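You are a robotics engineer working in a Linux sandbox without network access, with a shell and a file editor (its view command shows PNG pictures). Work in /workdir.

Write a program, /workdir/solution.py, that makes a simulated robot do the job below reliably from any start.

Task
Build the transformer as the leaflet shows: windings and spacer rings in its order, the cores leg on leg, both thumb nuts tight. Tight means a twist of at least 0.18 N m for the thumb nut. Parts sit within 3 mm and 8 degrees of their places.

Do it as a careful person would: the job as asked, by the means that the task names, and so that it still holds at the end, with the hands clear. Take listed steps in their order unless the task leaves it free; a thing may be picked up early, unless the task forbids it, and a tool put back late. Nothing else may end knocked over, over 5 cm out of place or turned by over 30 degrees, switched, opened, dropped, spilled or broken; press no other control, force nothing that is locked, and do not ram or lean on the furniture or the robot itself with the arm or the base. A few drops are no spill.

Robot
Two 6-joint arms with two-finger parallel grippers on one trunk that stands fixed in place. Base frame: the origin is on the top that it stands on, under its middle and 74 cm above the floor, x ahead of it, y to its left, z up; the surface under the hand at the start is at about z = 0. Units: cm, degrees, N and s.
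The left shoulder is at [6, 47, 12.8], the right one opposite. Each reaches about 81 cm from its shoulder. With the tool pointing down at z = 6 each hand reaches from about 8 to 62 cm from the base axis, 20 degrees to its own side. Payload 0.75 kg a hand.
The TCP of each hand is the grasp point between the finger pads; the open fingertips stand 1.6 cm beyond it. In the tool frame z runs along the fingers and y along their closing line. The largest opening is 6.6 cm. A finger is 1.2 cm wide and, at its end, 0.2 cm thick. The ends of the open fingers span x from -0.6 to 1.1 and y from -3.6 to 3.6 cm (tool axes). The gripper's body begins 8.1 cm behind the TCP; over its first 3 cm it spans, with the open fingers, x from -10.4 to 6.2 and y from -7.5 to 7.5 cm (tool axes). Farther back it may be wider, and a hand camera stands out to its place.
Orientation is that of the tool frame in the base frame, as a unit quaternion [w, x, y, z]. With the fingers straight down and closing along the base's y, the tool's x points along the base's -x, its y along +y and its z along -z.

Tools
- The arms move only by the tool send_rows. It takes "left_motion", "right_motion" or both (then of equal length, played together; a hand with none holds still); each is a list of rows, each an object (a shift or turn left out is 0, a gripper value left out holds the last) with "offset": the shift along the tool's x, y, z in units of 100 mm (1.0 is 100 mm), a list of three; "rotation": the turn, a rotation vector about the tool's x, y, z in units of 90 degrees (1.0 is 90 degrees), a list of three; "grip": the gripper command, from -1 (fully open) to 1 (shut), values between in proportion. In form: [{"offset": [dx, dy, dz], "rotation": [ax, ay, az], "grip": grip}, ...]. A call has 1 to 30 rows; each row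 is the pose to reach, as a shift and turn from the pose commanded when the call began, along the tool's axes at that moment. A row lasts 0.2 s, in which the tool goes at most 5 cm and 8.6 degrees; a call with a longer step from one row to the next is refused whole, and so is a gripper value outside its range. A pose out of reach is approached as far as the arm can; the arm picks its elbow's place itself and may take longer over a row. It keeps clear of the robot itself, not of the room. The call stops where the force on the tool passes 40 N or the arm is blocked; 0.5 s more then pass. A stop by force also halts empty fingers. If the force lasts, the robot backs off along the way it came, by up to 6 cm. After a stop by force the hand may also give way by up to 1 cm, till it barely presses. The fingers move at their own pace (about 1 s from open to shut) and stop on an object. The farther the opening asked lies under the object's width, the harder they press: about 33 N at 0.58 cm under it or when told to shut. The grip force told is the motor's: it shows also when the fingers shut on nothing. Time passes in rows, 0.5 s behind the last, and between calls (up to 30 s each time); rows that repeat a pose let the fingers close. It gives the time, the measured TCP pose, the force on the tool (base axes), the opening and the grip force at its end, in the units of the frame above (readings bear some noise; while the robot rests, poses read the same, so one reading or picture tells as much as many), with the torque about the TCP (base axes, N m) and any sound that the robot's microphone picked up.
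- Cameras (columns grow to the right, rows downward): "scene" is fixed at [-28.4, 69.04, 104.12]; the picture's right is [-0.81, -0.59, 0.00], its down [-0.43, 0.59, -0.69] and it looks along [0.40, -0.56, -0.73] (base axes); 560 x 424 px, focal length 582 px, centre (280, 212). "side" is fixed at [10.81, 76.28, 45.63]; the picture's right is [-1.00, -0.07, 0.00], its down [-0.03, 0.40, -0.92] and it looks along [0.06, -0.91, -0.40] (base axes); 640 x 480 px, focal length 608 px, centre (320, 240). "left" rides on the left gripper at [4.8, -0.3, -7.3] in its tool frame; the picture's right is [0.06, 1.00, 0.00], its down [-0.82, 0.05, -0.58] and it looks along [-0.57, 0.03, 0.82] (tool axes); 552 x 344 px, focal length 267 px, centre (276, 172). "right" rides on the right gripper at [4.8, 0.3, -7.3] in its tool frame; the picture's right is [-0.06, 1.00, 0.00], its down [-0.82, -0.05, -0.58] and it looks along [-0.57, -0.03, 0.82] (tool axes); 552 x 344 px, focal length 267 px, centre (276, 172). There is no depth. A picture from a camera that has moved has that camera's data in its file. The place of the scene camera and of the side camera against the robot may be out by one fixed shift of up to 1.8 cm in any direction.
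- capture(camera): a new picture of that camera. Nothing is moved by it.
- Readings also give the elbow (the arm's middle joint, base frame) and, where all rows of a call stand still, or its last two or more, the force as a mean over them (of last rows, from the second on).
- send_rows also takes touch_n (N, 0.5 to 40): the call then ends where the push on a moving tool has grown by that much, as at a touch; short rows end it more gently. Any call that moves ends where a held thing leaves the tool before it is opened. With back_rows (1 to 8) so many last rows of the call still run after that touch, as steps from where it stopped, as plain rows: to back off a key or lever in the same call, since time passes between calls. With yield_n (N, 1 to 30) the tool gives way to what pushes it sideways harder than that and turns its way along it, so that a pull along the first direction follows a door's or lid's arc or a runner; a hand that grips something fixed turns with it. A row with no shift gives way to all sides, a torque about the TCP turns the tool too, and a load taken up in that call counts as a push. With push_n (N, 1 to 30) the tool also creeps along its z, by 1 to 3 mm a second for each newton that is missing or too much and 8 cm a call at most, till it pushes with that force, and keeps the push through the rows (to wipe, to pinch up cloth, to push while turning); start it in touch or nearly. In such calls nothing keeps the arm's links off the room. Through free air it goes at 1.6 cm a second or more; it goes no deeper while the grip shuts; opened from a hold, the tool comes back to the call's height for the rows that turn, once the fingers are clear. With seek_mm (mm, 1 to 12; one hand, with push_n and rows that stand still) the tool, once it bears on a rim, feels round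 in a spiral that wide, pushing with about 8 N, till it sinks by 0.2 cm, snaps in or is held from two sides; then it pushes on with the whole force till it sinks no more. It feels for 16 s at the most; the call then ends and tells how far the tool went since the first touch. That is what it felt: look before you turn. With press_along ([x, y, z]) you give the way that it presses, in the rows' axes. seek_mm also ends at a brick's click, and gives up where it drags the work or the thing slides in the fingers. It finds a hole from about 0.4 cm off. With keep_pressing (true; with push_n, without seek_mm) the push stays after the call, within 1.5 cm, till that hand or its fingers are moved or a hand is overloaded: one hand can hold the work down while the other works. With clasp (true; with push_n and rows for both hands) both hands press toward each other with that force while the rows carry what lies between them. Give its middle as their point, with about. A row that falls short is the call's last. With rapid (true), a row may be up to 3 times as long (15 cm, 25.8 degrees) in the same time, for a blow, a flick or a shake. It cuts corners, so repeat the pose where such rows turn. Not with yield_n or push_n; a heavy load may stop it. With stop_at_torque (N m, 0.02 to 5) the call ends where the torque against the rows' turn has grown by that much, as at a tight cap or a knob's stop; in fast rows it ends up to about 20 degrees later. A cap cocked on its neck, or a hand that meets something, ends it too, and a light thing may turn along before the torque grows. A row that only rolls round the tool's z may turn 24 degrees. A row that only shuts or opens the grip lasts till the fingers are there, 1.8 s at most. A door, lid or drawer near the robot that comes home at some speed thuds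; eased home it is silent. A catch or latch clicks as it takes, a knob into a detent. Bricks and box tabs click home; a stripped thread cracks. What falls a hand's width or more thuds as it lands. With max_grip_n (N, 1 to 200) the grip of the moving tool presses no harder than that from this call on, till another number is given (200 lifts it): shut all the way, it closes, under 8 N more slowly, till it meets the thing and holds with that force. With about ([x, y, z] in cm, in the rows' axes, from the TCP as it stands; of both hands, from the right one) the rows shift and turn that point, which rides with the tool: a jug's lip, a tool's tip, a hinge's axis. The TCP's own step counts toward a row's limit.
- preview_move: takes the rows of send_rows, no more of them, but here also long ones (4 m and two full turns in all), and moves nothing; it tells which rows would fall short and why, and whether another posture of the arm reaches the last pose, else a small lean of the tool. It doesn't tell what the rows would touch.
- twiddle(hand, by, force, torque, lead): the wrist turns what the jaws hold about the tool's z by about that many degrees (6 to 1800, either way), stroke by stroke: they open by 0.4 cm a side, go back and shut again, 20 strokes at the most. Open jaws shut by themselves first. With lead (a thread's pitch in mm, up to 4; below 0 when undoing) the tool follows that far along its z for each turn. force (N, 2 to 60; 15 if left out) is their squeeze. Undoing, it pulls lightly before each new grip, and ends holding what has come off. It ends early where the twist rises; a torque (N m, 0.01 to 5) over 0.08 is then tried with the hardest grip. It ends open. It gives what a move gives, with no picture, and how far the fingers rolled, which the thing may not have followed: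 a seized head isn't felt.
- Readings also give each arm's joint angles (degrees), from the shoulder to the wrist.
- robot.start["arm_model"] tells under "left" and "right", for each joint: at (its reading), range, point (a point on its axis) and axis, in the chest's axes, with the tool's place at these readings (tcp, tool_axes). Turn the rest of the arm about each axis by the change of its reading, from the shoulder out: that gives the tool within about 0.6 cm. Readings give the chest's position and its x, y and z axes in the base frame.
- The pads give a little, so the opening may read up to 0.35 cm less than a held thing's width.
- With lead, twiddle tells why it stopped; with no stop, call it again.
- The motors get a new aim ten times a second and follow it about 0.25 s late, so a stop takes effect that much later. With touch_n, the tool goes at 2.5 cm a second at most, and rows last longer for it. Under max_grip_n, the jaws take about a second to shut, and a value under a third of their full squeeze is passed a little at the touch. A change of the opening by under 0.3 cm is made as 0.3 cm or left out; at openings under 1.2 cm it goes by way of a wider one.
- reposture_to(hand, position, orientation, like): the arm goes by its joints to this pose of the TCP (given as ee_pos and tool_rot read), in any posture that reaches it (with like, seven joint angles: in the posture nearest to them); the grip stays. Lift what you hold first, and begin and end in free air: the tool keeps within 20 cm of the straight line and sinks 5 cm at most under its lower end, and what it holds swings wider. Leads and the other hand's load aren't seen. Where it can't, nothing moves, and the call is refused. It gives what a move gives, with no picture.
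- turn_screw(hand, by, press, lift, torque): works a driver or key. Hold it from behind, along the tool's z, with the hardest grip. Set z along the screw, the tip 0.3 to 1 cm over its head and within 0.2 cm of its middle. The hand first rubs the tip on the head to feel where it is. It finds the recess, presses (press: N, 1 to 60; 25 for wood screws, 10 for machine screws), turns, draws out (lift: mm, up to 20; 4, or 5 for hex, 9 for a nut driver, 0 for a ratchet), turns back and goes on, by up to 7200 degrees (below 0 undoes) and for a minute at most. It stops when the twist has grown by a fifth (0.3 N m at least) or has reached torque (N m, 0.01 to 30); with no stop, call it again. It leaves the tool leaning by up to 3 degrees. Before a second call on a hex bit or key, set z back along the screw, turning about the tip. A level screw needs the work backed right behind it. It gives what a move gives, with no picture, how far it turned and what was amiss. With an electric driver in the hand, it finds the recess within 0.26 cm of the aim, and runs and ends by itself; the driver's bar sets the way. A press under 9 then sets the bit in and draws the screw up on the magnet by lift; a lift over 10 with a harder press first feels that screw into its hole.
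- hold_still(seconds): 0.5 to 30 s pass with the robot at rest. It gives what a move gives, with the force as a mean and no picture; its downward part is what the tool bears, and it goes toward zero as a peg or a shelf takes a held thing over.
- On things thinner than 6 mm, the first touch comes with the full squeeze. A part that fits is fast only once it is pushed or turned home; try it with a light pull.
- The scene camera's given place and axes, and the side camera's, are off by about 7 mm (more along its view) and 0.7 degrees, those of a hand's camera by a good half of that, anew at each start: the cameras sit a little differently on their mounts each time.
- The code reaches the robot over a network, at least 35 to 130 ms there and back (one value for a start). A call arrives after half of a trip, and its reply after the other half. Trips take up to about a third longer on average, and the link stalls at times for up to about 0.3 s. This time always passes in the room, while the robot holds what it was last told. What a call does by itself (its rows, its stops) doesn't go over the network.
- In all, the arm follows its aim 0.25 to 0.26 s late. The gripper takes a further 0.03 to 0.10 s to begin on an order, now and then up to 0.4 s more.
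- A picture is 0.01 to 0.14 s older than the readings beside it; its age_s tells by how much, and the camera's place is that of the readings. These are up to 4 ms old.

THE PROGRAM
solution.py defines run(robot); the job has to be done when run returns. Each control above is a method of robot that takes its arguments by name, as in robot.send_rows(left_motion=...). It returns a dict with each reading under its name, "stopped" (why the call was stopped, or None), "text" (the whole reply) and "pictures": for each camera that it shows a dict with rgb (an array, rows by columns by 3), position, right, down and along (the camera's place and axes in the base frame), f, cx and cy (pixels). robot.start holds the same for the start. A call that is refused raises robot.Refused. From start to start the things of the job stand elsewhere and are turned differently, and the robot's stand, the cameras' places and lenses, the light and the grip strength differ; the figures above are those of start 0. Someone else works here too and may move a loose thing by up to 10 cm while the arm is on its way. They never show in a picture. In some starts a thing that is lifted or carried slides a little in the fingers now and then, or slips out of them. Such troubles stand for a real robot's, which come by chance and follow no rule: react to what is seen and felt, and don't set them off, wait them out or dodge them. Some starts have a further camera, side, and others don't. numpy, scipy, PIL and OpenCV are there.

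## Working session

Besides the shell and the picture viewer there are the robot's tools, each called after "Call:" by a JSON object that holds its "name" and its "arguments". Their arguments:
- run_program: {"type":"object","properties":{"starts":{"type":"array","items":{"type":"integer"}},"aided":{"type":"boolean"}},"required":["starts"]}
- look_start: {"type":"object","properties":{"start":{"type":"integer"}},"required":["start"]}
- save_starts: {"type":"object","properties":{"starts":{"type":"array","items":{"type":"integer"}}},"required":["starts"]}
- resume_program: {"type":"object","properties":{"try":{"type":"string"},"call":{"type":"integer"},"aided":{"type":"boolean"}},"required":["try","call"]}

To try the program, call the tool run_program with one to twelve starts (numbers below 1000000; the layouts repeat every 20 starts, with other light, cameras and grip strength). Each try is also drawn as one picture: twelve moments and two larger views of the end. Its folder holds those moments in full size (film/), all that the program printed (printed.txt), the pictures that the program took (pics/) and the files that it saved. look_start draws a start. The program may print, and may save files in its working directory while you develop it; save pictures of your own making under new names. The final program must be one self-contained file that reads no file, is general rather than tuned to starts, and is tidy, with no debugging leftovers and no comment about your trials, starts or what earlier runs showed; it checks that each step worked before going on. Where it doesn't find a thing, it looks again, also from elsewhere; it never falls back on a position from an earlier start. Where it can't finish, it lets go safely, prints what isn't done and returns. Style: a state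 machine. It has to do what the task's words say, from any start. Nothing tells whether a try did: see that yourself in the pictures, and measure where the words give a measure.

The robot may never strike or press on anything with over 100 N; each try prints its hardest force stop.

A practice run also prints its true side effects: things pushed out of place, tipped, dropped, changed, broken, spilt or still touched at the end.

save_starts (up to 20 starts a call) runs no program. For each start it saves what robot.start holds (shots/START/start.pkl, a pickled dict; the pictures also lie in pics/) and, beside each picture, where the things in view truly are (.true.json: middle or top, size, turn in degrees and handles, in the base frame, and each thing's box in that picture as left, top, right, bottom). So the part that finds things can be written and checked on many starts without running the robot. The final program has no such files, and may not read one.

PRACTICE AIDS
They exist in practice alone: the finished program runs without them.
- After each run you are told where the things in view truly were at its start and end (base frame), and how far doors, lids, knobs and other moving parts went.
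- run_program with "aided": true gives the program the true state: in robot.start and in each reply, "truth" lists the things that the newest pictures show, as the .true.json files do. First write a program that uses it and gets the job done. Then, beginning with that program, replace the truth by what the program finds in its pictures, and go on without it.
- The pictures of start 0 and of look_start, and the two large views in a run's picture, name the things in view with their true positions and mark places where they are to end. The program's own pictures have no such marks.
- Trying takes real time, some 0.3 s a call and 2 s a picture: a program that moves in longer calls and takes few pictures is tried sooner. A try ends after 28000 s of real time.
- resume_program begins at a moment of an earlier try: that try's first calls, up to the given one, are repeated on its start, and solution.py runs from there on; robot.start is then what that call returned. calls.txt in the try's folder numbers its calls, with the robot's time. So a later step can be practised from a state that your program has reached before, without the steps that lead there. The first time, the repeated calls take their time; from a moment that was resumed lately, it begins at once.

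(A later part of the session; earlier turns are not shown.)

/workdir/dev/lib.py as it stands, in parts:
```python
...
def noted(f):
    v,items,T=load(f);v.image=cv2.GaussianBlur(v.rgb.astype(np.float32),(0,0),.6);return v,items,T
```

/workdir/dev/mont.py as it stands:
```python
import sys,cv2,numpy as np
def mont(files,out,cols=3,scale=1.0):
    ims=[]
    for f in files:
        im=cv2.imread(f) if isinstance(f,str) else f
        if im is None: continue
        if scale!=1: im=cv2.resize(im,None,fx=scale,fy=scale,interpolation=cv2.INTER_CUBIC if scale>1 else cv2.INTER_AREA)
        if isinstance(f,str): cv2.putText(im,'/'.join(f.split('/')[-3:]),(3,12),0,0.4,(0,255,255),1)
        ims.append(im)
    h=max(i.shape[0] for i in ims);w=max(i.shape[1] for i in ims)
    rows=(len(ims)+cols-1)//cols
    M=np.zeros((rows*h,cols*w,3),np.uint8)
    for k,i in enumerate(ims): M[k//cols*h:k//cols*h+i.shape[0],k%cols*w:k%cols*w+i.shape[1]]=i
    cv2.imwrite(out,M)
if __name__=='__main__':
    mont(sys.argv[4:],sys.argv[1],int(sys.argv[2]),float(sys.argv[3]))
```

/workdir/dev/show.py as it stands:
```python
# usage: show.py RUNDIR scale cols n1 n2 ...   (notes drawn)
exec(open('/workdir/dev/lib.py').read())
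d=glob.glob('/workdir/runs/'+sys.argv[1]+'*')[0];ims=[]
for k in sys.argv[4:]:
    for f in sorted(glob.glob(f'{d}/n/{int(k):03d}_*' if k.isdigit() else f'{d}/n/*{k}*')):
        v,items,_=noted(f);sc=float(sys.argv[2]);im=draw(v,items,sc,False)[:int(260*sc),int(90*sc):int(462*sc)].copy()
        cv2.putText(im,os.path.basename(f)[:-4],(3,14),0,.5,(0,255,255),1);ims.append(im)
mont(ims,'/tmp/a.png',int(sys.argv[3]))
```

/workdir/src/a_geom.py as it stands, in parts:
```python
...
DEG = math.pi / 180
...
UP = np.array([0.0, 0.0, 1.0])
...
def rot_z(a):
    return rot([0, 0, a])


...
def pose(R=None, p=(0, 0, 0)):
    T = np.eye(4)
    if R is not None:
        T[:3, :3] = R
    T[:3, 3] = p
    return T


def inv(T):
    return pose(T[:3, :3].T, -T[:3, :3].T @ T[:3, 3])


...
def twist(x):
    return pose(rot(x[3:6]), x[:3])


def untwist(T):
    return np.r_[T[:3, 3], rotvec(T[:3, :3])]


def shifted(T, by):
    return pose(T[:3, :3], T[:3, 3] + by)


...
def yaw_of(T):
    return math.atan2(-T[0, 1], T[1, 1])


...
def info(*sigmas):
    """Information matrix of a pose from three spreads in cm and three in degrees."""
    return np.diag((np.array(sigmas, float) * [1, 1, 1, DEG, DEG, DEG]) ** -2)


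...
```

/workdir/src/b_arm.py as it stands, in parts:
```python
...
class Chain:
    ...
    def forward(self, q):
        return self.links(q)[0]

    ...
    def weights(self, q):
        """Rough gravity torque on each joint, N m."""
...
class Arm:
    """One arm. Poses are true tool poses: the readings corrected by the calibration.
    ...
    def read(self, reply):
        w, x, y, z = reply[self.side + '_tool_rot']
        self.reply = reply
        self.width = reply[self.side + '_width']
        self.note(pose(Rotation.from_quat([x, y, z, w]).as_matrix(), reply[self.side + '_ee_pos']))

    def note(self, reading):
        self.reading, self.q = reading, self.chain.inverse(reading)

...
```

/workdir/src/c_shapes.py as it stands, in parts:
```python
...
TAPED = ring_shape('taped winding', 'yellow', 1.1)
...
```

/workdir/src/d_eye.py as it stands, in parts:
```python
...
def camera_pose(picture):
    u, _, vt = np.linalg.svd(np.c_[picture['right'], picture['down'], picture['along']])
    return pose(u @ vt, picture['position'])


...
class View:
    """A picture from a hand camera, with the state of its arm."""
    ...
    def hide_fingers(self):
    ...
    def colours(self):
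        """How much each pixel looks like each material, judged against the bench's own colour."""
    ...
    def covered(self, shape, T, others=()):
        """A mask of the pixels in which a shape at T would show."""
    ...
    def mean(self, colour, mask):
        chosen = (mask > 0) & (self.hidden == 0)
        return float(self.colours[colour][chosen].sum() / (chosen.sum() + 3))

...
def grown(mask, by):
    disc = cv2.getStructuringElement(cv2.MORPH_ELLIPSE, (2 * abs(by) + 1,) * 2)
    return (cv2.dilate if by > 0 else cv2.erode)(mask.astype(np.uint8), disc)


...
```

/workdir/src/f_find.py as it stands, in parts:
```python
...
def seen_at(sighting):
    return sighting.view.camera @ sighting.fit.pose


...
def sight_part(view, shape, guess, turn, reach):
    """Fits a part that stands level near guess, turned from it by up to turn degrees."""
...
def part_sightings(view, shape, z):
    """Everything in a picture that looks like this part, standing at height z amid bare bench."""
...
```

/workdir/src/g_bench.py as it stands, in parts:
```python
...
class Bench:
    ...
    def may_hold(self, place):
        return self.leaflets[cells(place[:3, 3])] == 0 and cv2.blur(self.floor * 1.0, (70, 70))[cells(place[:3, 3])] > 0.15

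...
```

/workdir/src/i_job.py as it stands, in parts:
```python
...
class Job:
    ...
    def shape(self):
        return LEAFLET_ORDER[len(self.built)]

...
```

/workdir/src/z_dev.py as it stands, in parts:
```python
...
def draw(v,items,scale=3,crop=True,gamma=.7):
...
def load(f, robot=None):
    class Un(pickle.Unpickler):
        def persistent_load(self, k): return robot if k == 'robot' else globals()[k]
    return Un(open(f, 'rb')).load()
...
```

```bash
cd /workdir && for s in 24 36; do grep -v '^   s\|^\[\|^look' runs/022_start$s/log.txt | tail -16| cut -c1-200; echo; done; tail -32 runs/022_start38/log.txt | cut -c1-200; echo;  sed -n '/PLAN spacer/,$p' runs/022_start20/log.txt | grep '^   s' | tail -8; grep '^   s' runs/022_start20/log.txt | head -22
```

```text
 close 0.87 [ 0.07 -0.23  0.15 -0.07  0.23 -2.7 ]
 pick True [-0.11 -0.07  0.05] width 4.09 force 19.1
 held 0.88 92 [ 0.02 -0.01  0.14  0.15 -1.56  0.  ]
 base 0.97 210 [ 0.03  0.06  0.04 -0.14  0.17 -0.01]
 held 0.96 93 [-0.    0.    0.01  0.05  0.27 -0.  ]
 base 0.93 226 [ 0.04 -0.01  0.03 -0.14  0.15 -0.15]
 settled True [-0.   -0.03 -0.   -0.1  -0.24  0.02]
  lower [-0.06  0.01 -0.27 -0.36 -0.05 -0.1 ] [-0.2, 0.6, 4.0]
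  lower [-0.05  0.05 -0.05  0.09  0.02  0.01] [1.2, 5.0, 1.2]
   ! right  stopped in row 5 (right hand): the held thing left the tool; the commanded pose is now the measured one []
TROUBLE the right arm was stopped on its way
 base 0.85 287 [-0.09  0.02  0.07 -0.05 -0.1   0.15]
 check coil former 0.89 44 col 0.89 [-0.03 -0.05  0.14  0.08 -0.28 -0.  ]
 check spacer ring 1.00 35 col 0.00 [ 0.01 -0.04 -0.37 -0.02  0.06  0.68]
TROUBLE the spacer ring is not in its place
TROUBLE the spacer ring is not to be found

 held 0.90 90 [ 0.05 -0.01  0.07 -0.23 -1.86  0.  ]
 base 0.96 199 [-0.03  0.16  0.08 -0.51  0.09 -0.2 ]
 held 0.88 89 [-0.   -0.    0.01 -0.05  0.35  0.  ]
 base 0.93 204 [-0.01  0.02  0.07 -0.27  0.13  0.05]
 settled True [ 0.01 -0.04  0.07 -0.25 -0.43 -0.11]
  lower [-0.    0.   -0.03 -0.23 -0.19 -0.03] [-0.1, 1.2, 1.2]
  lower [ 0.07 -0.01 -0.03  0.04 -0.03  0.04] [0.7, 0.7, 1.9]
 base 0.93 281 [-0.07 -0.    0.1  -0.   -0.35  0.13]
 check coil former 0.96 46 col 0.84 [-0.01 -0.01  0.07 -0.02 -0.15  0.  ]
 check spacer ring 0.96 50 col 0.39 [-0.    0.01  0.07  0.03 -0.01  0.  ]
PLAN taped winding left cost 1.3 pitch 10 [31.98 -6.38  3.57]
 close 0.91 [ 0.11  0.05 -0.01 -0.04  0.07  0.  ]
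 pick True [0.01 0.   0.03] width 4.07 force 22.2
   ! left  stopped in row 6 (left hand): the held thing left the tool; the commanded pose is now the measured one []
TROUBLE the left arm was stopped on its way
TROUBLE the taped winding is not to be found

[80] release
[81] check
 base 0.96 239 [-0.1  -0.19 -0.17  0.63  0.27 -0.09]
 check lower core 0.92 95 col 0.99 [ 0.   -0.   -0.01 -0.13  0.1  -0.27]
[85] choose
PLAN coil former left cost 0.0 pitch 0 [32.83 -0.97  1.6 ]
[85] approach
 close 0.97 [ 0.02 -0.07 -0.09 -0.38 -0.13 -2.95]
[88] pick
   s [ 0.04  0.02 -0.42  0.03  0.06 -0.28] [ 0.    0.58  0.   -0.12 -0.31 -0.22]
   s [-0.02  0.07  0.09 -0.11 -0.05  0.24] [0.   0.   0.   0.   0.16 0.24]
 pick True [-0.    0.04  0.07] width 2.63 force 22.7
 held 0.97 86 [ 0.04 -0.01 -0.28 -0.18 -0.99  0.01]
[94] carry
 base 1.00 120 [-0.07 -0.12 -0.22  0.35 -0.05  0.17]
[96] insert
 held 0.92 84 [ 0.01 -0.   -0.04 -0.06  0.28  0.  ]
 base 0.82 140 [-0.15  0.05 -0.26  0.54  0.46 -0.06]
   s [ 0.24 -0.11  0.43 -1.26 -1.51  0.24] [ 0.   -0.47  0.   -0.36 -0.34  0.24]
   s [ 0.06 -0.07  0.21 -1.06 -0.93 -0.34] [ 0.   -0.32  0.    0.    0.   -0.32]
   s [ 0.01 -0.04 -0.27 -0.58 -0.65 -0.13] [ 0.    0.26  0.    0.   -0.2  -0.13]
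   s [-0.12  0.02 -0.11 -0.54 -0.3  -0.1 ] [ 0.    0.17  0.    0.22  0.   -0.15]
   s [-0.07  0.04 -0.19 -0.44 -0.43 -0.11] [ 0.    0.23  0.    0.    0.   -0.12]
   s [-0.13 -0.03 -0.26 -0.68 -0.41 -0.03] [0.   0.26 0.   0.29 0.   0.  ]
   s [ 0.02  0.01 -0.45 -0.58 -0.64 -0.28] [ 0.    0.45  0.    0.   -0.17 -0.3 ]
   s [-0.11  0.03 -0.26 -0.54 -0.3  -0.13] [ 0.    0.3   0.    0.19  0.   -0.16]
 settled False [ 0.01 -0.13 -0.16 -0.82 -0.63  0.22]
  lower [ 0.09 -0.05 -0.51  0.04 -0.27 -0.01] [2.2, -4.5, 3.9]
  lower [ 0.04  0.03 -0.41  0.1   0.2   0.13] [2.1, -3.4, -0.9]
  lower [ 0.03  0.01 -0.49  0.31  0.05  0.03] [2.6, -5.2, 1.1]
  lower [-0.03  0.04 -0.46  0.2   0.17  0.24] [3.4, -5.4, 0.7]
TROUBLE the coil former does not go in

   s [ 0.01  0.36  0.11 -3.45 -1.07  0.1 ] [ 1.1   3.95 -7.41 -2.42  6.14  1.03]
   s [ 0.27 -0.02 -0.66 -0.7   0.4  -0.17] [ 0.    0.71  0.   -0.67 -0.42  0.17]
   s [ 0.06 -0.08  0.04 -0.43  0.77 -0.23] [ 0.    0.    0.   -0.23  0.    0.22]
   s [ 0.04  0.    0.2  -0.22  0.9   0.16] [ 0.   -0.19  0.    0.    0.   -0.21]
   s [ 0.05  0.11  0.39  0.05  0.84 -0.18] [ 0.   -0.4   0.    0.   -0.18  0.14]
   s [ 0.03  0.03  0.34 -0.22  0.9   0.13] [ 0.   -0.33  0.    0.    0.   -0.18]
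   s [ 0.04  0.06  0.16 -0.39  1.02 -0.21] [ 0.    0.   -0.19  0.    0.    0.15]
   s [ 0.   -0.08  0.19 -0.9   1.13  0.07] [ 0.   -0.17  0.    0.    0.28 -0.17]
   s [ 0.21  0.12 -0.51  0.1  -0.23 -0.6 ] [ 0.    0.64  0.   -0.52 -0.75  0.83]
   s [ 0.19  0.04 -0.48  0.56 -0.54  0.03] [ 0.    0.49  0.   -0.39 -0.53  0.  ]
   s [-0.07 -0.01  0.1   0.74  0.05 -0.34] [0.   0.   0.   0.14 0.   0.34]
   s [-0.01 -0.06  0.06  0.59 -0.13 -0.02] [0.   0.   0.   0.   0.   0.04]
   s [-0.13 -0.12  0.04  0.37  0.17  0.29] [ 0.    0.    0.    0.16  0.4  -0.32]
   s [ 0.04 -0.08  0.04  0.52 -0.22 -0.18] [ 0.    0.    0.   -0.17  0.    0.24]
   s [-0.06 -0.04 -0.03  0.57  0.03 -0.02] [0.   0.   0.   0.   0.   0.08]
   s [-0.1   0.03  0.23  0.62  0.11  0.36] [ 0.   -0.16  0.    0.26  0.   -0.38]
   s [-0.07  0.04  0.3   0.63  0.11 -0.06] [ 0.   -0.24  0.    0.21  0.    0.  ]
   s [ 0.27  0.07 -0.3  -0.31 -0.05 -0.14] [-0.26  0.    0.58  0.   -1.03 -0.4 ]
   s [-0.09 -0.1  -0.06  0.04  0.19  0.07] [0.   0.   0.   0.36 0.   0.  ]
   s [-0.06 -0.32  0.09 -0.74 -0.59 -0.36] [ 0.24  0.    0.    0.   -0.59 -0.12]
   s [-0.14 -0.08  0.11 -0.4  -0.13  0.29] [0.   0.   0.   0.37 0.   0.22]
   s [-0.12 -0.09  0.11 -0.4  -0.13 -0.12] [ 0.    0.    0.    0.36  0.   -0.19]
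   s [ 0.02 -0.05  0.08 -0.32 -0.61  0.05] [ 0.   -0.15  0.    0.    0.    0.  ]
   s [-0.01 -0.01 -0.38  0.13 -0.38 -0.27] [ 0.    0.33  0.    0.    0.   -0.26]
   s [ 0.02 -0.06  0.03 -0.19 -0.43 -0.28] [ 0.    0.    0.    0.    0.   -0.28]
   s [ 0.06 -0.12  0.13 -0.26 -0.52  0.04] [ 0.    0.    0.    0.   -0.33  0.  ]
   s [-0.04  0.    0.23  0.19 -0.28 -0.14] [ 0.   -0.17  0.    0.    0.    0.  ]
   s [ 0.01  0.03 -0.44 -0.06 -0.07 -0.64] [ 0.    0.61  0.    0.   -0.32 -0.64]
   s [-0.04  0.1   0.   -0.15  0.08 -0.29] [ 0.    0.    0.    0.    0.25 -0.29]
   s [-0.    0.11 -0.01 -0.37  0.13  0.43] [-0.26  0.    0.    0.37  0.2   0.  ]
```

```bash
cd /workdir && ls runs/022_start38/n | tail -6 | tr '\n' ' '; python3 dev/show.py 022_start38 1.8 2 8 9 10 11; cp /tmp/a.png /tmp/b.png; grep -v '^   s\|^\[' runs/022_start38/log.txt | head -20 | cut -c1-250; ls runs/022_start24/n | tail -3 | tr '\n' ' '
```

```text
006_base.pkl 007_close.pkl 008_held.pkl 009_base.pkl 010_held.pkl 011_base.pkl look right [31.12 -8.53 20.59] [np.float64(0.97)]
look right [34.53 -3.51 21.07] [np.float64(0.98)]
look right [28.27 -8.8  23.39] [np.float64(0.97)]
look right [29.78 -0.74 21.07] [np.float64(0.98)]
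look right [27.1  -6.19 20.59] [np.float64(0.98)]
look left [26.95  4.48 20.59] [np.float64(0.95)]
look left [28.08  1.55 21.47] [np.float64(0.97)]
look left [28.17  7.07 23.39] [np.float64(0.93)]
look left [32.89  4.22 21.47] [np.float64(0.96)]
look left [31.01  6.73 20.59] [np.float64(0.97)]
errors [array([ 1.65,  2.11, -2.01, -5.72,  1.28,  7.1 , -0.04,  0.06, -0.03,  0.12]), array([ 1.13,  0.88, -1.26, -3.52,  0.29,  0.36, -0.04,  0.09,  0.  ,  0.12])] base [32.99 -0.98] 177.55461877013673
PLAN lower core left cost 1.5 pitch 20 [32.99 -0.98  0.8 ]
 close 0.90 [-0.04  0.03  0.14  0.19 -0.08 -0.5 ]
 pick False [-0.02  0.03 -0.03] width 2.08 force 23.0
 held 0.97 88 [ 0.04 -0.04 -0.   -0.49  0.27 -0.24]
 base 1.00 90 [ 0.2   0.15 -0.07  0.7  -0.04  0.06]
 held 0.91 87 [ 0.01 -0.   -0.01 -0.09 -0.14  0.03]
 base 0.99 115 [ 0.05  0.03 -0.15  0.91 -0.03 -0.32]
 settled False [-0.04 -0.06 -0.04 -1.68 -0.28 -0.43]
  lower [-0.02 -0.01  0.08 -0.39  0.22  0.17] [0.6, -3.7, 2.8]
022_held.pkl 023_base.pkl 024_base.pkl 
```

View /tmp/b.png

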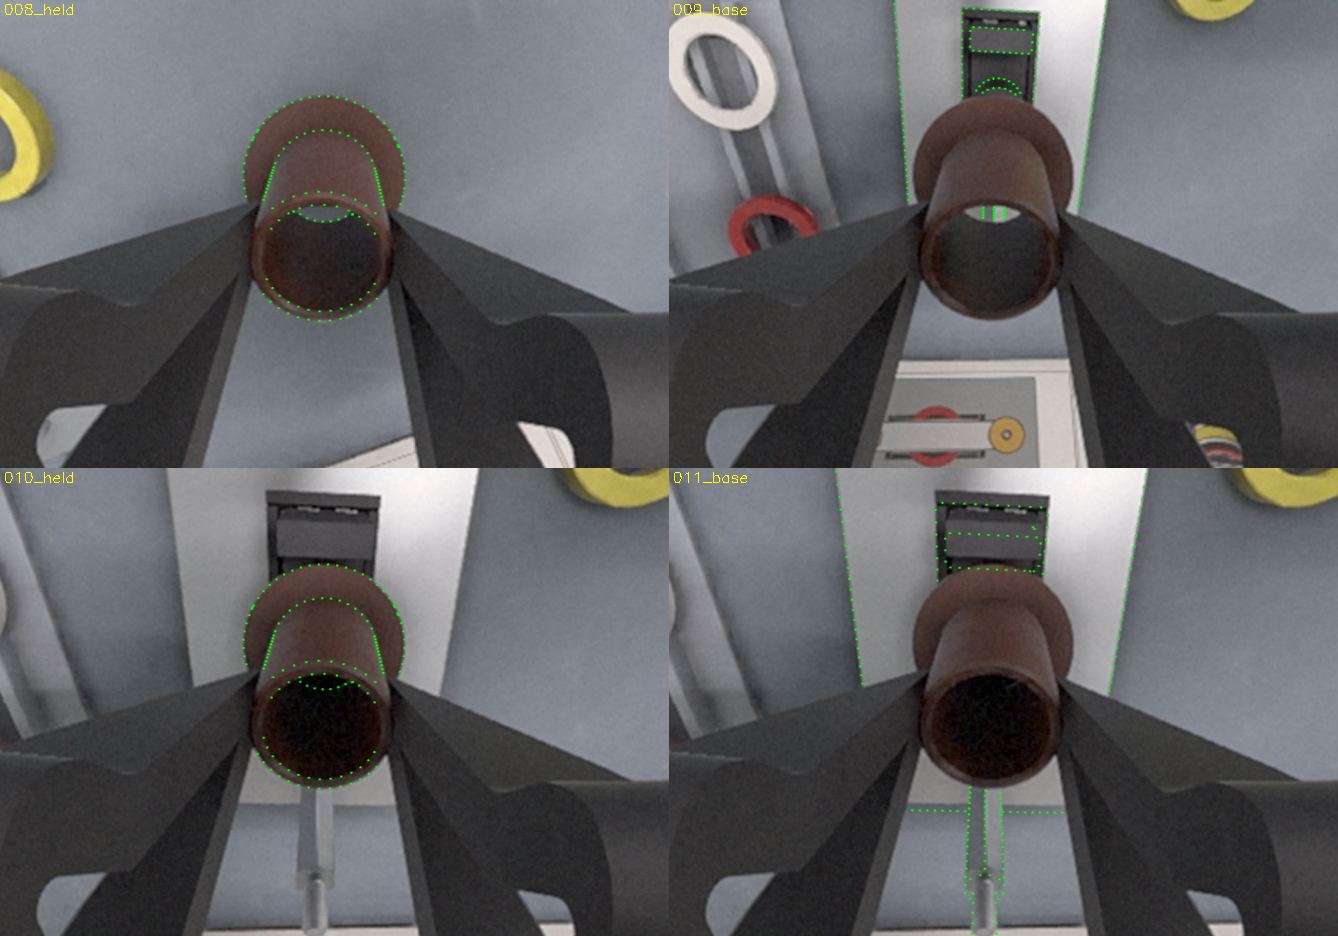

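```bash
cd /workdir && export OMP_NUM_THREADS=1 OPENBLAS_NUM_THREADS=1 && cat > /tmp/c.py <<'E'
exec(open('/workdir/dev/lib.py').read())
from scipy.optimize import least_squares
for d in sys.argv[1:]:
    d=f'/workdir/runs/{d}';job,_=load(sorted(glob.glob(d+'/s/*_choose.pkl'),key=lambda f:int(os.path.basename(f).split('_')[0]))[0])
    C=job.calibration
    for arm in job.arms:
        S=[(q,seen@arm.mount,I,m) for a,q,seen,I,m in C.sightings if a is arm and m==0]   # base<-camera
        n0=len(S);extra=[]
        for f in sorted(glob.glob(d+'/n/*base*')):
            v,items,_=noted(f)
            if v.arm.side!=arm.side: continue
            body,T,others=items[0]
            fit=v.fit(body,T,info(1,1,1,3,3,3),others,reaches=(3,2,2))
            if fit.support>.88: extra.append((v.q,inv(fit.pose),len(others)))
        def model(x,q): return arm.chain.forward(q+x[:6]+np.r_[0,x[6:10],0]*arm.chain.weights(q))@arm.mount@twist(x[10:16])
        def res(x,pr):
            B=pose(rot_z(x[18]),(x[16],x[17],0));r=[x[:10]/C.SPREAD,x[10:16]/pr]
            for q,s,I,m in S:
                w,U=np.linalg.eigh((I+I.T)/2);r.append(np.sqrt(np.maximum(w,0))*(U.T@untwist(s@inv(model(x,q))@B)))
            return np.concatenate(r)
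        B=C.marks[0];x0=np.r_[arm.errors,np.zeros(6),B[:2,3],yaw_of(B)]
        for name,pr in (('fixed',np.ones(6)*1e-5),('mount',np.r_[.15,.15,.25,.4*DEG,.4*DEG,.4*DEG])):
            o=least_squares(res,x0,args=(pr,),x_scale=np.r_[np.ones(10)*.01,pr,1,1,.01]);x=o.x
            E=np.array([(lambda T:[T[2,3],T[0,2]/DEG,T[1,2]/DEG])(model(x,q)@inv(s)) for q,s,h in extra if not h] or [[0,0,0]])
            print(d[-2:],arm.side,name,'n',n0,'chi %.0f'%(2*o.cost),x[:10]/DEG,x[10:13],x[13:16]/DEG,'| z,tilt',E.mean(0),E.std(0))
E
python3 /tmp/c.py 022_start20 022_start24 022_start36 022_start38
```

```text
20 left fixed n 9 chi 32 [-0.   -0.27 -0.24  1.71  0.54 -0.77  0.    0.09  0.08  0.11] [-0.  0. -0.] [ 0. -0. -0.] | z,tilt [-0.05 -0.22 -0.26] [0. 0. 0.]
20 left mount n 9 chi 11 [-0.   -0.08 -0.02  1.56  0.58 -0.64 -0.01  0.02 -0.03  0.02] [ 0.04  0.05 -0.06] [ 0.03 -0.21 -0.16] | z,tilt [-0.03 -0.06 -0.35] [0. 0. 0.]
20 right fixed n 7 chi 29 [ 0.    0.01 -0.39 -4.22 -0.73 -2.41 -0.    0.12  0.1   0.16] [0. 0. 0.] [-0.  0.  0.] | z,tilt [-0.1  -0.37 -0.4 ] [0. 0. 0.]
20 right mount n 7 chi 14 [ 0.    0.05  0.19 -4.34 -0.8  -2.27 -0.01  0.04  0.01  0.01] [ 0.    0.07 -0.14] [-0.07  0.14  0.05] | z,tilt [-0.05 -0.25 -0.26] [0. 0. 0.]
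24 left fixed n 5 chi 107 [ 0.    1.21 -0.89 -8.88 -0.1   3.48 -0.04  0.14  0.07  0.27] [-0.  0. -0.] [-0. -0. -0.] | z,tilt [0.03 0.01 0.43] [0.   0.09 0.04]
24 left mount n 5 chi 67 [-0.    1.22 -0.11 -9.12 -0.16  3.78 -0.03  0.01 -0.02  0.01] [ 0.    0.16 -0.21] [-0.02 -0.22 -0.24] | z,tilt [ 0.08  0.04 -0.21] [0.   0.09 0.04]
24 right fixed n 6 chi 25 [ 0.   -0.1   0.2  -0.06 -0.7  -0.67 -0.04 -0.12  0.07 -0.14] [-0.  0.  0.] [-0. -0. -0.] | z,tilt [0. 0. 0.] [0. 0. 0.]
24 right mount n 6 chi 22 [ 0.   -0.27  0.31 -0.03 -0.63 -0.65 -0.03 -0.12  0.02 -0.14] [-0.03  0.    0.04] [-0.07  0.01  0.02] | z,tilt [0. 0. 0.] [0. 0. 0.]
36 left fixed n 7 chi 23 [ 0.    0.08 -0.42  2.84  1.38  3.27 -0.03  0.02  0.03  0.07] [-0.  0.  0.] [-0. -0. -0.] | z,tilt [ 0.04 -0.51  0.98] [0. 0. 0.]
36 left mount n 7 chi 16 [ 0.    0.23 -0.28  2.8   1.33  3.2  -0.03 -0.02 -0.03  0.03] [-0.02  0.12 -0.07] [ 0.11  0.01 -0.05] | z,tilt [ 0.06 -0.64  0.93] [0. 0. 0.]
36 right fixed n 8 chi 36 [-0.   -0.19 -0.25  3.92 -0.32 -3.5  -0.01  0.09  0.11  0.12] [ 0.  0. -0.] [-0.  0.  0.] | z,tilt [ 0.05 -0.15 -0.05] [0.01 0.18 0.11]
36 right mount n 8 chi 25 [ 0.   -0.12  0.08  3.84 -0.36 -3.38 -0.01  0.03  0.   -0.  ] [ 0.02  0.05 -0.11] [-0.06  0.11 -0.01] | z,tilt [ 0.06 -0.21  0.02] [0.01 0.18 0.11]
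38 left fixed n 6 chi 72 [ 0.    0.64 -0.87 -5.84  1.29  6.13  0.01  0.15  0.    0.22] [-0.  0. -0.] [-0. -0. -0.] | z,tilt [ 0.01 -0.13  0.21] [0. 0. 0.]
38 left mount n 6 chi 39 [-0.    0.86 -0.32 -6.11  1.25  6.46 -0.01  0.04 -0.03  0.06] [-0.05  0.12 -0.12] [ 0.09 -0.13 -0.2 ] | z,tilt [ 0.08 -0.39 -0.25] [0. 0. 0.]
38 right fixed n 7 chi 79 [-0.    0.17 -1.01 -3.63  0.41  0.2   0.01  0.13  0.09  0.14] [ 0.  0. -0.] [-0.  0.  0.] | z,tilt [0. 0. 0.] [0. 0. 0.]
38 right mount n 7 chi 54 [-0.    0.74 -0.59 -3.79  0.28  0.28 -0.02  0.02 -0.02 -0.  ] [ 0.    0.08 -0.25] [-0.09  0.15  0.11] | z,tilt [0. 0. 0.] [0. 0. 0.]
```

```bash
cd /workdir && export OMP_NUM_THREADS=1 OPENBLAS_NUM_THREADS=1 && cat > /tmp/c.py <<'E'
exec(open('/workdir/dev/lib.py').read())
from scipy.optimize import least_squares
tot=collections.Counter()
for d in sys.argv[1:]:
    d=f'/workdir/runs/{d}';job,_=load(sorted(glob.glob(d+'/s/*_choose.pkl'),key=lambda f:int(os.path.basename(f).split('_')[0]))[0])
    C=job.calibration
    for arm in job.arms:
        S=[(q,seen@arm.mount,I,m) for a,q,seen,I,m in C.sightings if a is arm and m==0]   # base<-camera
        W=[]
        for q,s,I,m in S:
            w,U=np.linalg.eigh((I+I.T)/2);W.append(np.sqrt(np.maximum(w,0))[:,None]*U.T)
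        tip=pose(p=(.35,0,1.65))
        def model(x,q): return shifted(arm.chain.forward(q+x[:6]+np.r_[0,x[6:10],0]*arm.chain.weights(q)),UP*x[16])@tip@twist(x[10:16])@inv(tip)@arm.mount
        def res(x,pr):
            B=pose(rot_z(x[19]),(x[17],x[18],0));r=[x[:17]/pr]
            for (q,s,I,m),w in zip(S,W): r.append(w@untwist(s@inv(model(x,q))@B))
            return np.concatenate(r)
        B=C.marks[0];x0=np.r_[arm.errors,np.zeros(7),B[:2,3],yaw_of(B)];line=d[-2:]+arm.side[0];e=1e-5;r=.4*DEG
        for name,pr in (('fix',[e]*7),('z',[e]*6+[.3]),('hand',[e,e,.3,e,e,e,e]),('rot',[e,e,e,r,r,e,e]),('z+rot',[e,e,e,r,r,e,.3]),('all',[.1,.1,.3,r,r,e,.3])):
            pr=np.r_[C.SPREAD,pr];o=least_squares(res,x0,args=(pr,),x_scale=np.r_[pr,1,1,.01]);x=o.x;tot[name]+=2*o.cost
            line+=' %s %.0f'%(name,2*o.cost)+(' (%.2f)'%x[16] if name=='z' else '')
        print(line,x[6:10]/DEG,x[10:13],x[13:15]/DEG,'%.2f'%x[16],[round(float(np.sum(o.fun[17+6*k:23+6*k]**2))) for k in range(len(S))])
print(tot)
E
python3 /tmp/c.py 022_start20 022_start24 022_start36 022_start38 018_start14
```

```text
20l fix 32 z 29 (0.16) hand 28 rot 12 z+rot 11 all 11 [-0.01  0.02 -0.04  0.02] [ 0.   -0.   -0.07] [0.27 0.02] 0.02 [1, 1, 1, 2, 0, 1, 1, 2, 1]
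20r fix 29 z 25 (0.26) hand 22 rot 18 z+rot 16 all 14 [-0.01  0.03  0.    0.01] [ 0.01  0.02 -0.17] [-0.14 -0.08] 0.00 [1, 6, 1, 1, 1, 0, 0]
24l fix 107 z 90 (0.53) hand 84 rot 83 z+rot 70 all 65 [-0.03  0.02 -0.01  0.01] [-0.02 -0.03 -0.2 ] [ 0.34 -0.02] 0.19 [34, 2, 4, 9, 2]
24r fix 25 z 24 (0.11) hand 25 rot 23 z+rot 22 all 20 [-0.03 -0.11  0.03 -0.11] [-0.04 -0.03  0.17] [-0.01 -0.07] 0.27 [1, 5, 1, 5, 2, 2]
36l fix 23 z 19 (0.28) hand 18 rot 22 z+rot 18 all 15 [-0.03 -0.02 -0.03  0.02] [-0.04 -0.01 -0.11] [0.03 0.11] 0.08 [4, 2, 1, 1, 3, 1, 1]
36r fix 36 z 32 (0.21) hand 31 rot 30 z+rot 28 all 25 [-0.01  0.04  0.01  0.01] [ 0.01  0.04 -0.09] [-0.07 -0.06] 0.08 [2, 0, 14, 1, 1, 1, 0, 1]
38l fix 72 z 68 (0.28) hand 65 rot 51 z+rot 47 all 39 [-0.01  0.04 -0.04  0.06] [-0.01 -0.07 -0.18] [0.24 0.09] 0.02 [8, 1, 4, 8, 4, 2]
38r fix 79 z 71 (0.36) hand 69 rot 64 z+rot 58 all 54 [-0.03  0.02 -0.02  0.  ] [ 0.05  0.03 -0.21] [-0.18 -0.08] 0.13 [2, 42, 2, 1, 2, 1, 1]
14l fix 28 z 26 (0.15) hand 23 rot 25 z+rot 23 all 19 [-0.03 -0.02 -0.08  0.01] [-0.01 -0.03 -0.13] [0.03 0.12] -0.02 [2, 3, 2, 2, 1, 3, 2, 2]
14r fix 17 z 14 (0.18) hand 14 rot 15 z+rot 14 all 13 [-0.03 -0.06  0.02 -0.07] [-0.    0.01 -0.04] [-0.03 -0.03] 0.09 [4, 1, 1, 1, 0, 2, 1]
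Counter({'fix': np.float64(446.4562020377112), 'z': np.float64(399.41911533771474), 'hand': np.float64(380.1059391748187), 'rot': np.float64(344.210631877474), 'z+rot': np.float64(307.6327482759238), 'all': np.float64(274.13906979672345)})
```

```bash
cd /workdir && python3 dev/show.py 022_start24 1.8 2 20 22 23 24; sed -n '/PLAN spacer/,$p' runs/022_start24/log.txt | grep '^   s'; ls runs/022_start36/pics/*left.png | tail -3
```

```text
   s [ 0.17  0.09 -0.45 -0.01  0.3  -0.14] [-0.12  0.59  0.    0.   -0.73  0.  ]
   s [-0.05  0.02 -0.33 -0.23 -0.15  0.24] [ 0.    0.31  0.    0.13  0.   -0.22]
   s [ 0.05  0.08  0.04  0.17 -0.43  0.35] [ 0.    0.    0.    0.   -0.24 -0.38]
   s [-0.05 -0.18  0.04 -0.48 -0.08  0.13] [0.  0.  0.  0.  0.5 0. ]
   s [-0.06  0.2   0.04  0.47 -0.14  0.24] [ 0.    0.    0.    0.27 -0.51 -0.29]
   s [ 0.01 -0.08  0.03 -0.21 -0.26 -0.21] [0.   0.   0.   0.   0.21 0.2 ]
   s [-0.03  0.11  0.03  0.26 -0.29 -0.1 ] [ 0.    0.    0.    0.15 -0.27  0.  ]
runs/022_start36/pics/201_left.png
runs/022_start36/pics/203_left.png
runs/022_start36/pics/205_left.png
```

View /tmp/a.png

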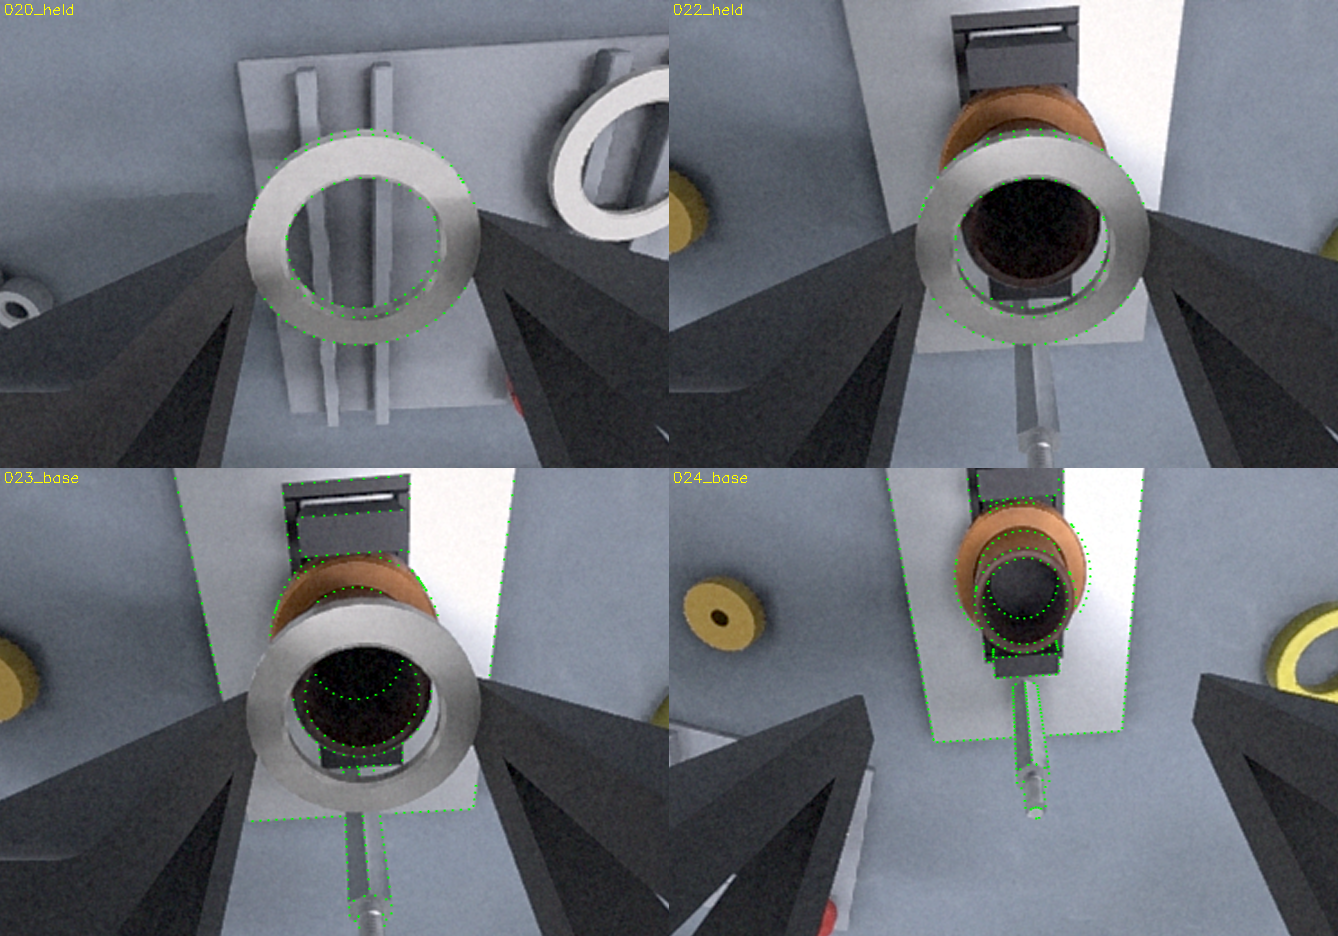

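View /workdir/runs/022_start36/film.png

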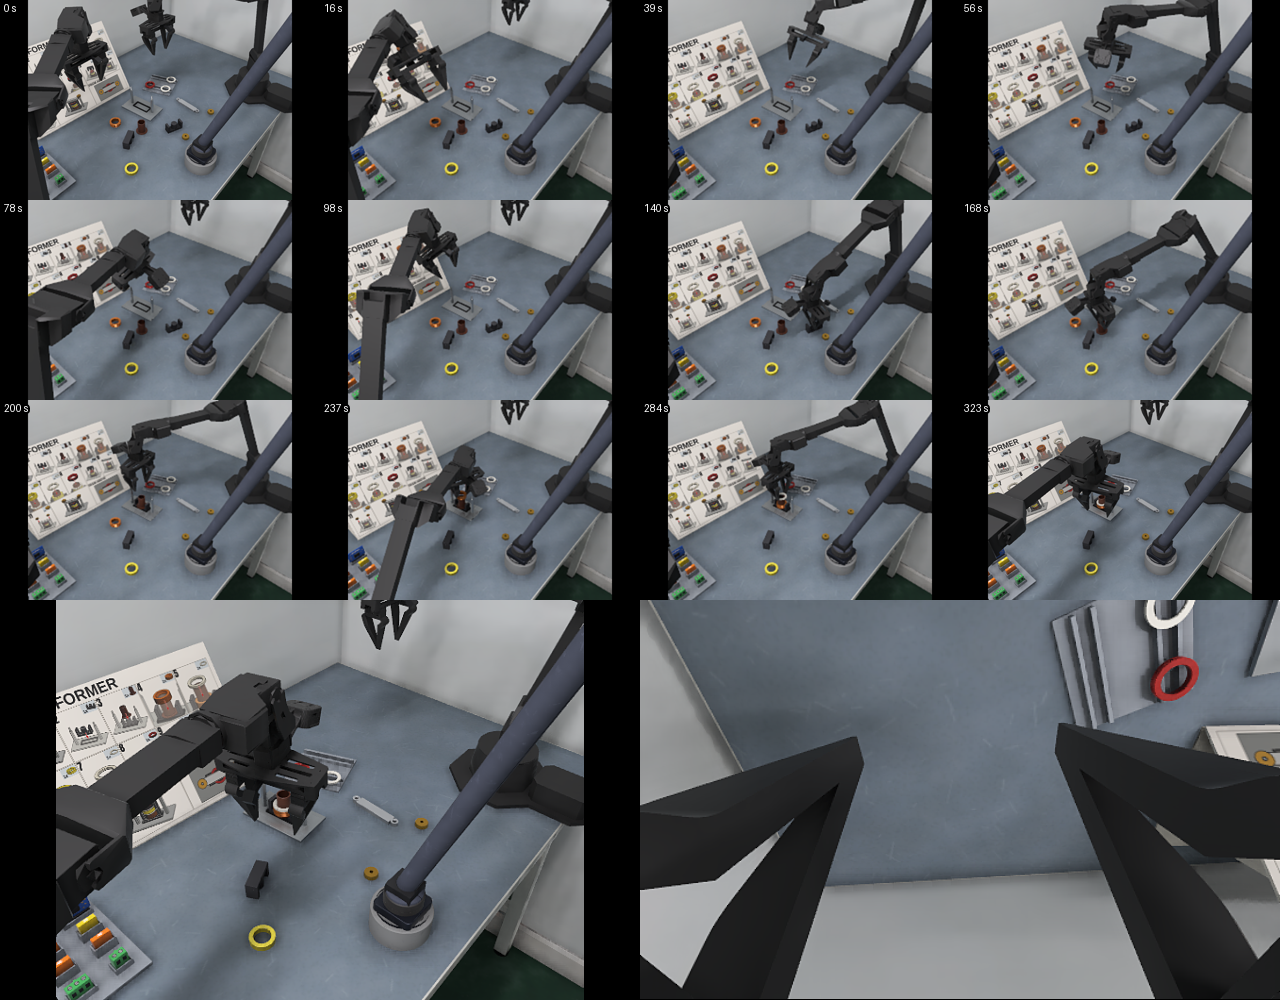

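```bash
cd /workdir && export OMP_NUM_THREADS=1 OPENBLAS_NUM_THREADS=1 && cat > /tmp/z.py <<'E'
exec(open('/workdir/dev/lib.py').read())
ims=[]
for f in ('022_start24/n/020','022_start20/n/020','022_start36/n/020','022_start20/n/014'):
    v,items,_=noted(glob.glob('/workdir/runs/'+f+'*')[0]);ims.append(draw(v,items,4.5)); print(v.f,(v.arm.mount@items[0][1])[:3,3])
mont(ims,'/tmp/a.png',2)
mont(sorted(glob.glob('/workdir/runs/022_start36/pics/20[135]_left.png')),'/tmp/b.png',3,.8)
E
python3 /tmp/z.py
```

```text
266.6 [ 0.44 -0.    1.3 ]
266.6 [ 0.26 -0.    1.45]
266.6 [ 0.25 -0.01  1.5 ]
266.6 [0.28 0.   2.03]
```

View /tmp/a.png

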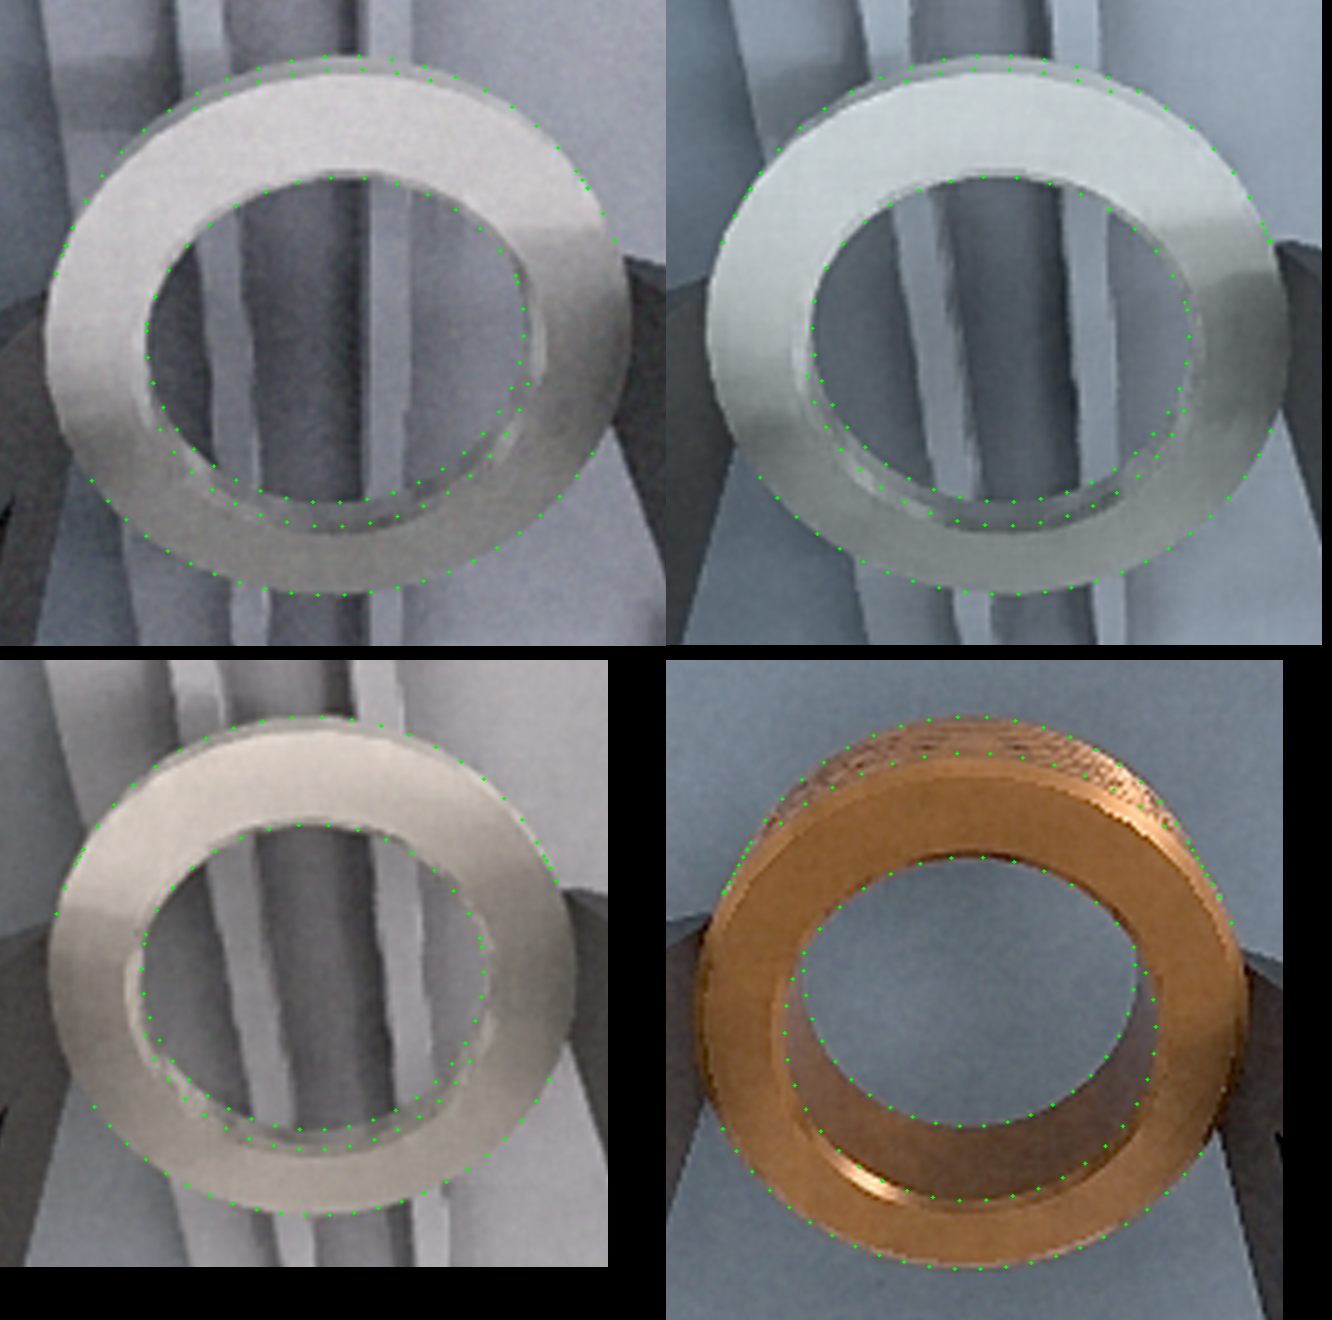

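View /tmp/b.png

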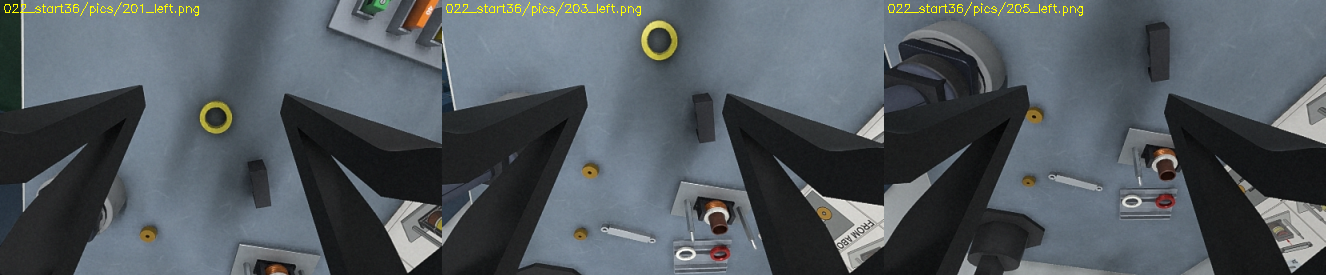

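```bash
cd /workdir && export OMP_NUM_THREADS=1 OPENBLAS_NUM_THREADS=1 && cat >> dev/lib.py <<'E'
def state(d,name,k=-1):
    fs=sorted(glob.glob(f'/workdir/runs/{d}*/s/*{name}*'),key=lambda f:int(re.findall(r'\d+',os.path.basename(f))[0]));return load(fs[k])[0]
import re
def pic_view(f,arm,width=6.6):
    p=json.load(open(f[:-4]+'.json'));p['rgb']=cv2.imread(f)[:,:,::-1].copy()
    p0=json.load(open(sorted(glob.glob(os.path.dirname(f)+'/*_%s.json'%arm.side))[0]));return p,p0
E
python3 - <<'E'
exec(open('/workdir/dev/lib.py').read())
job=state('022_start36','search');arm=job.plan.arm
print(job.thing.place[:3,3]);f='/workdir/runs/022_start36/pics/203_left.png'
j=json.load(open(f[:-4]+'.json'));print(j)
E
```

```text
[14.26 16.06  0.  ]
{'position': [13.38, 19.12, 27.66], 'right': [0.97, 0.2374, 0.051], 'down': [0.1773, -0.8363, 0.5187], 'along': [0.1658, -0.4941, -0.8534], 'f': 266.6, 'cx': 276.0, 'cy': 172.0, 'age_s': 0.126}
```

```bash
cd /workdir && export OMP_NUM_THREADS=1 OPENBLAS_NUM_THREADS=1 && python3 - <<'E'
s=open('/workdir/dev/lib.py').read();s=s[:s.index('def pic_view')]+'''def pic_view(f,arm,width=6.6):
    p=json.load(open(f[:-4]+'.json'));p['rgb']=cv2.imread(f)[:,:,::-1].copy()
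    S=pickle.load(open('/workdir/shots/1/start.pkl','rb'))
    class Rb: start=S
    M=inv(Arm(Rb,arm.side).reading)@camera_pose(S['pictures'][arm.side])
    arm.note(camera_pose(p)@inv(M));arm.width=width;return View(p,arm).hide_fingers()
'''
open('/workdir/dev/lib.py','w').write(s)
exec(s)
job=state('022_start36','search');arm=job.plan.arm
for k in (201,203):
    v=pic_view(f'/workdir/runs/022_start36/pics/{k}_left.png',arm)
    S=part_sightings(v,TAPED,0);print([(x.score,seen_at(x)[:3,3]) for x in S],[job.bench.may_hold(seen_at(x)) for x in S])
    x=sight_part(v,TAPED,job.thing.place,0,2);m=v.covered(TAPED,x.fit.pose);print(x.score,x.fit.support,v.mean('yellow',m),v.mean('bench',grown(m,5)-grown(m,2)),seen_at(x)[:3,3])
    cv2.imwrite(f'/tmp/{k}.png',np.dstack([v.colours['bench'],v.colours['yellow'],v.colours['steel']])*255)
print([(t.shape.name,t.place[:2,3]) for t in job.things])
mont(['/tmp/201.png','/tmp/203.png'],'/tmp/a.png',2)
E
```

```text
[(0.38023391112797467, array([14.2 , 16.61, -0.06]))] [np.True_]
0.3681436570770369 0.8786531843464254 0.9963547995139733 0.5597715133275741 [14.21 16.58 -0.17]
[(0.39362174533070127, array([14.22, 16.62, -0.07]))] [np.True_]
0.3352759964852837 0.971882628730993 0.9970414201183432 0.5138850018260924 [14.22 16.6  -0.26]
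[('upper core', array([22.94,  9.35])), ('spacer ring', array([ 32.25, -21.01])), ('clamp bar', array([ 19.37, -19.57])), ('thumb nut', array([ 9.47, -5.35])), ('red winding', array([ 38.97, -18.53])), ('thumb nut', array([ 10.04, -22.26])), ('taped winding', array([14.26, 16.06]))][ WARN:0@0.310] global loadsave.cpp:1063 imwrite_ Unsupported depth image for selected encoder is fallbacked to CV_8U.
```

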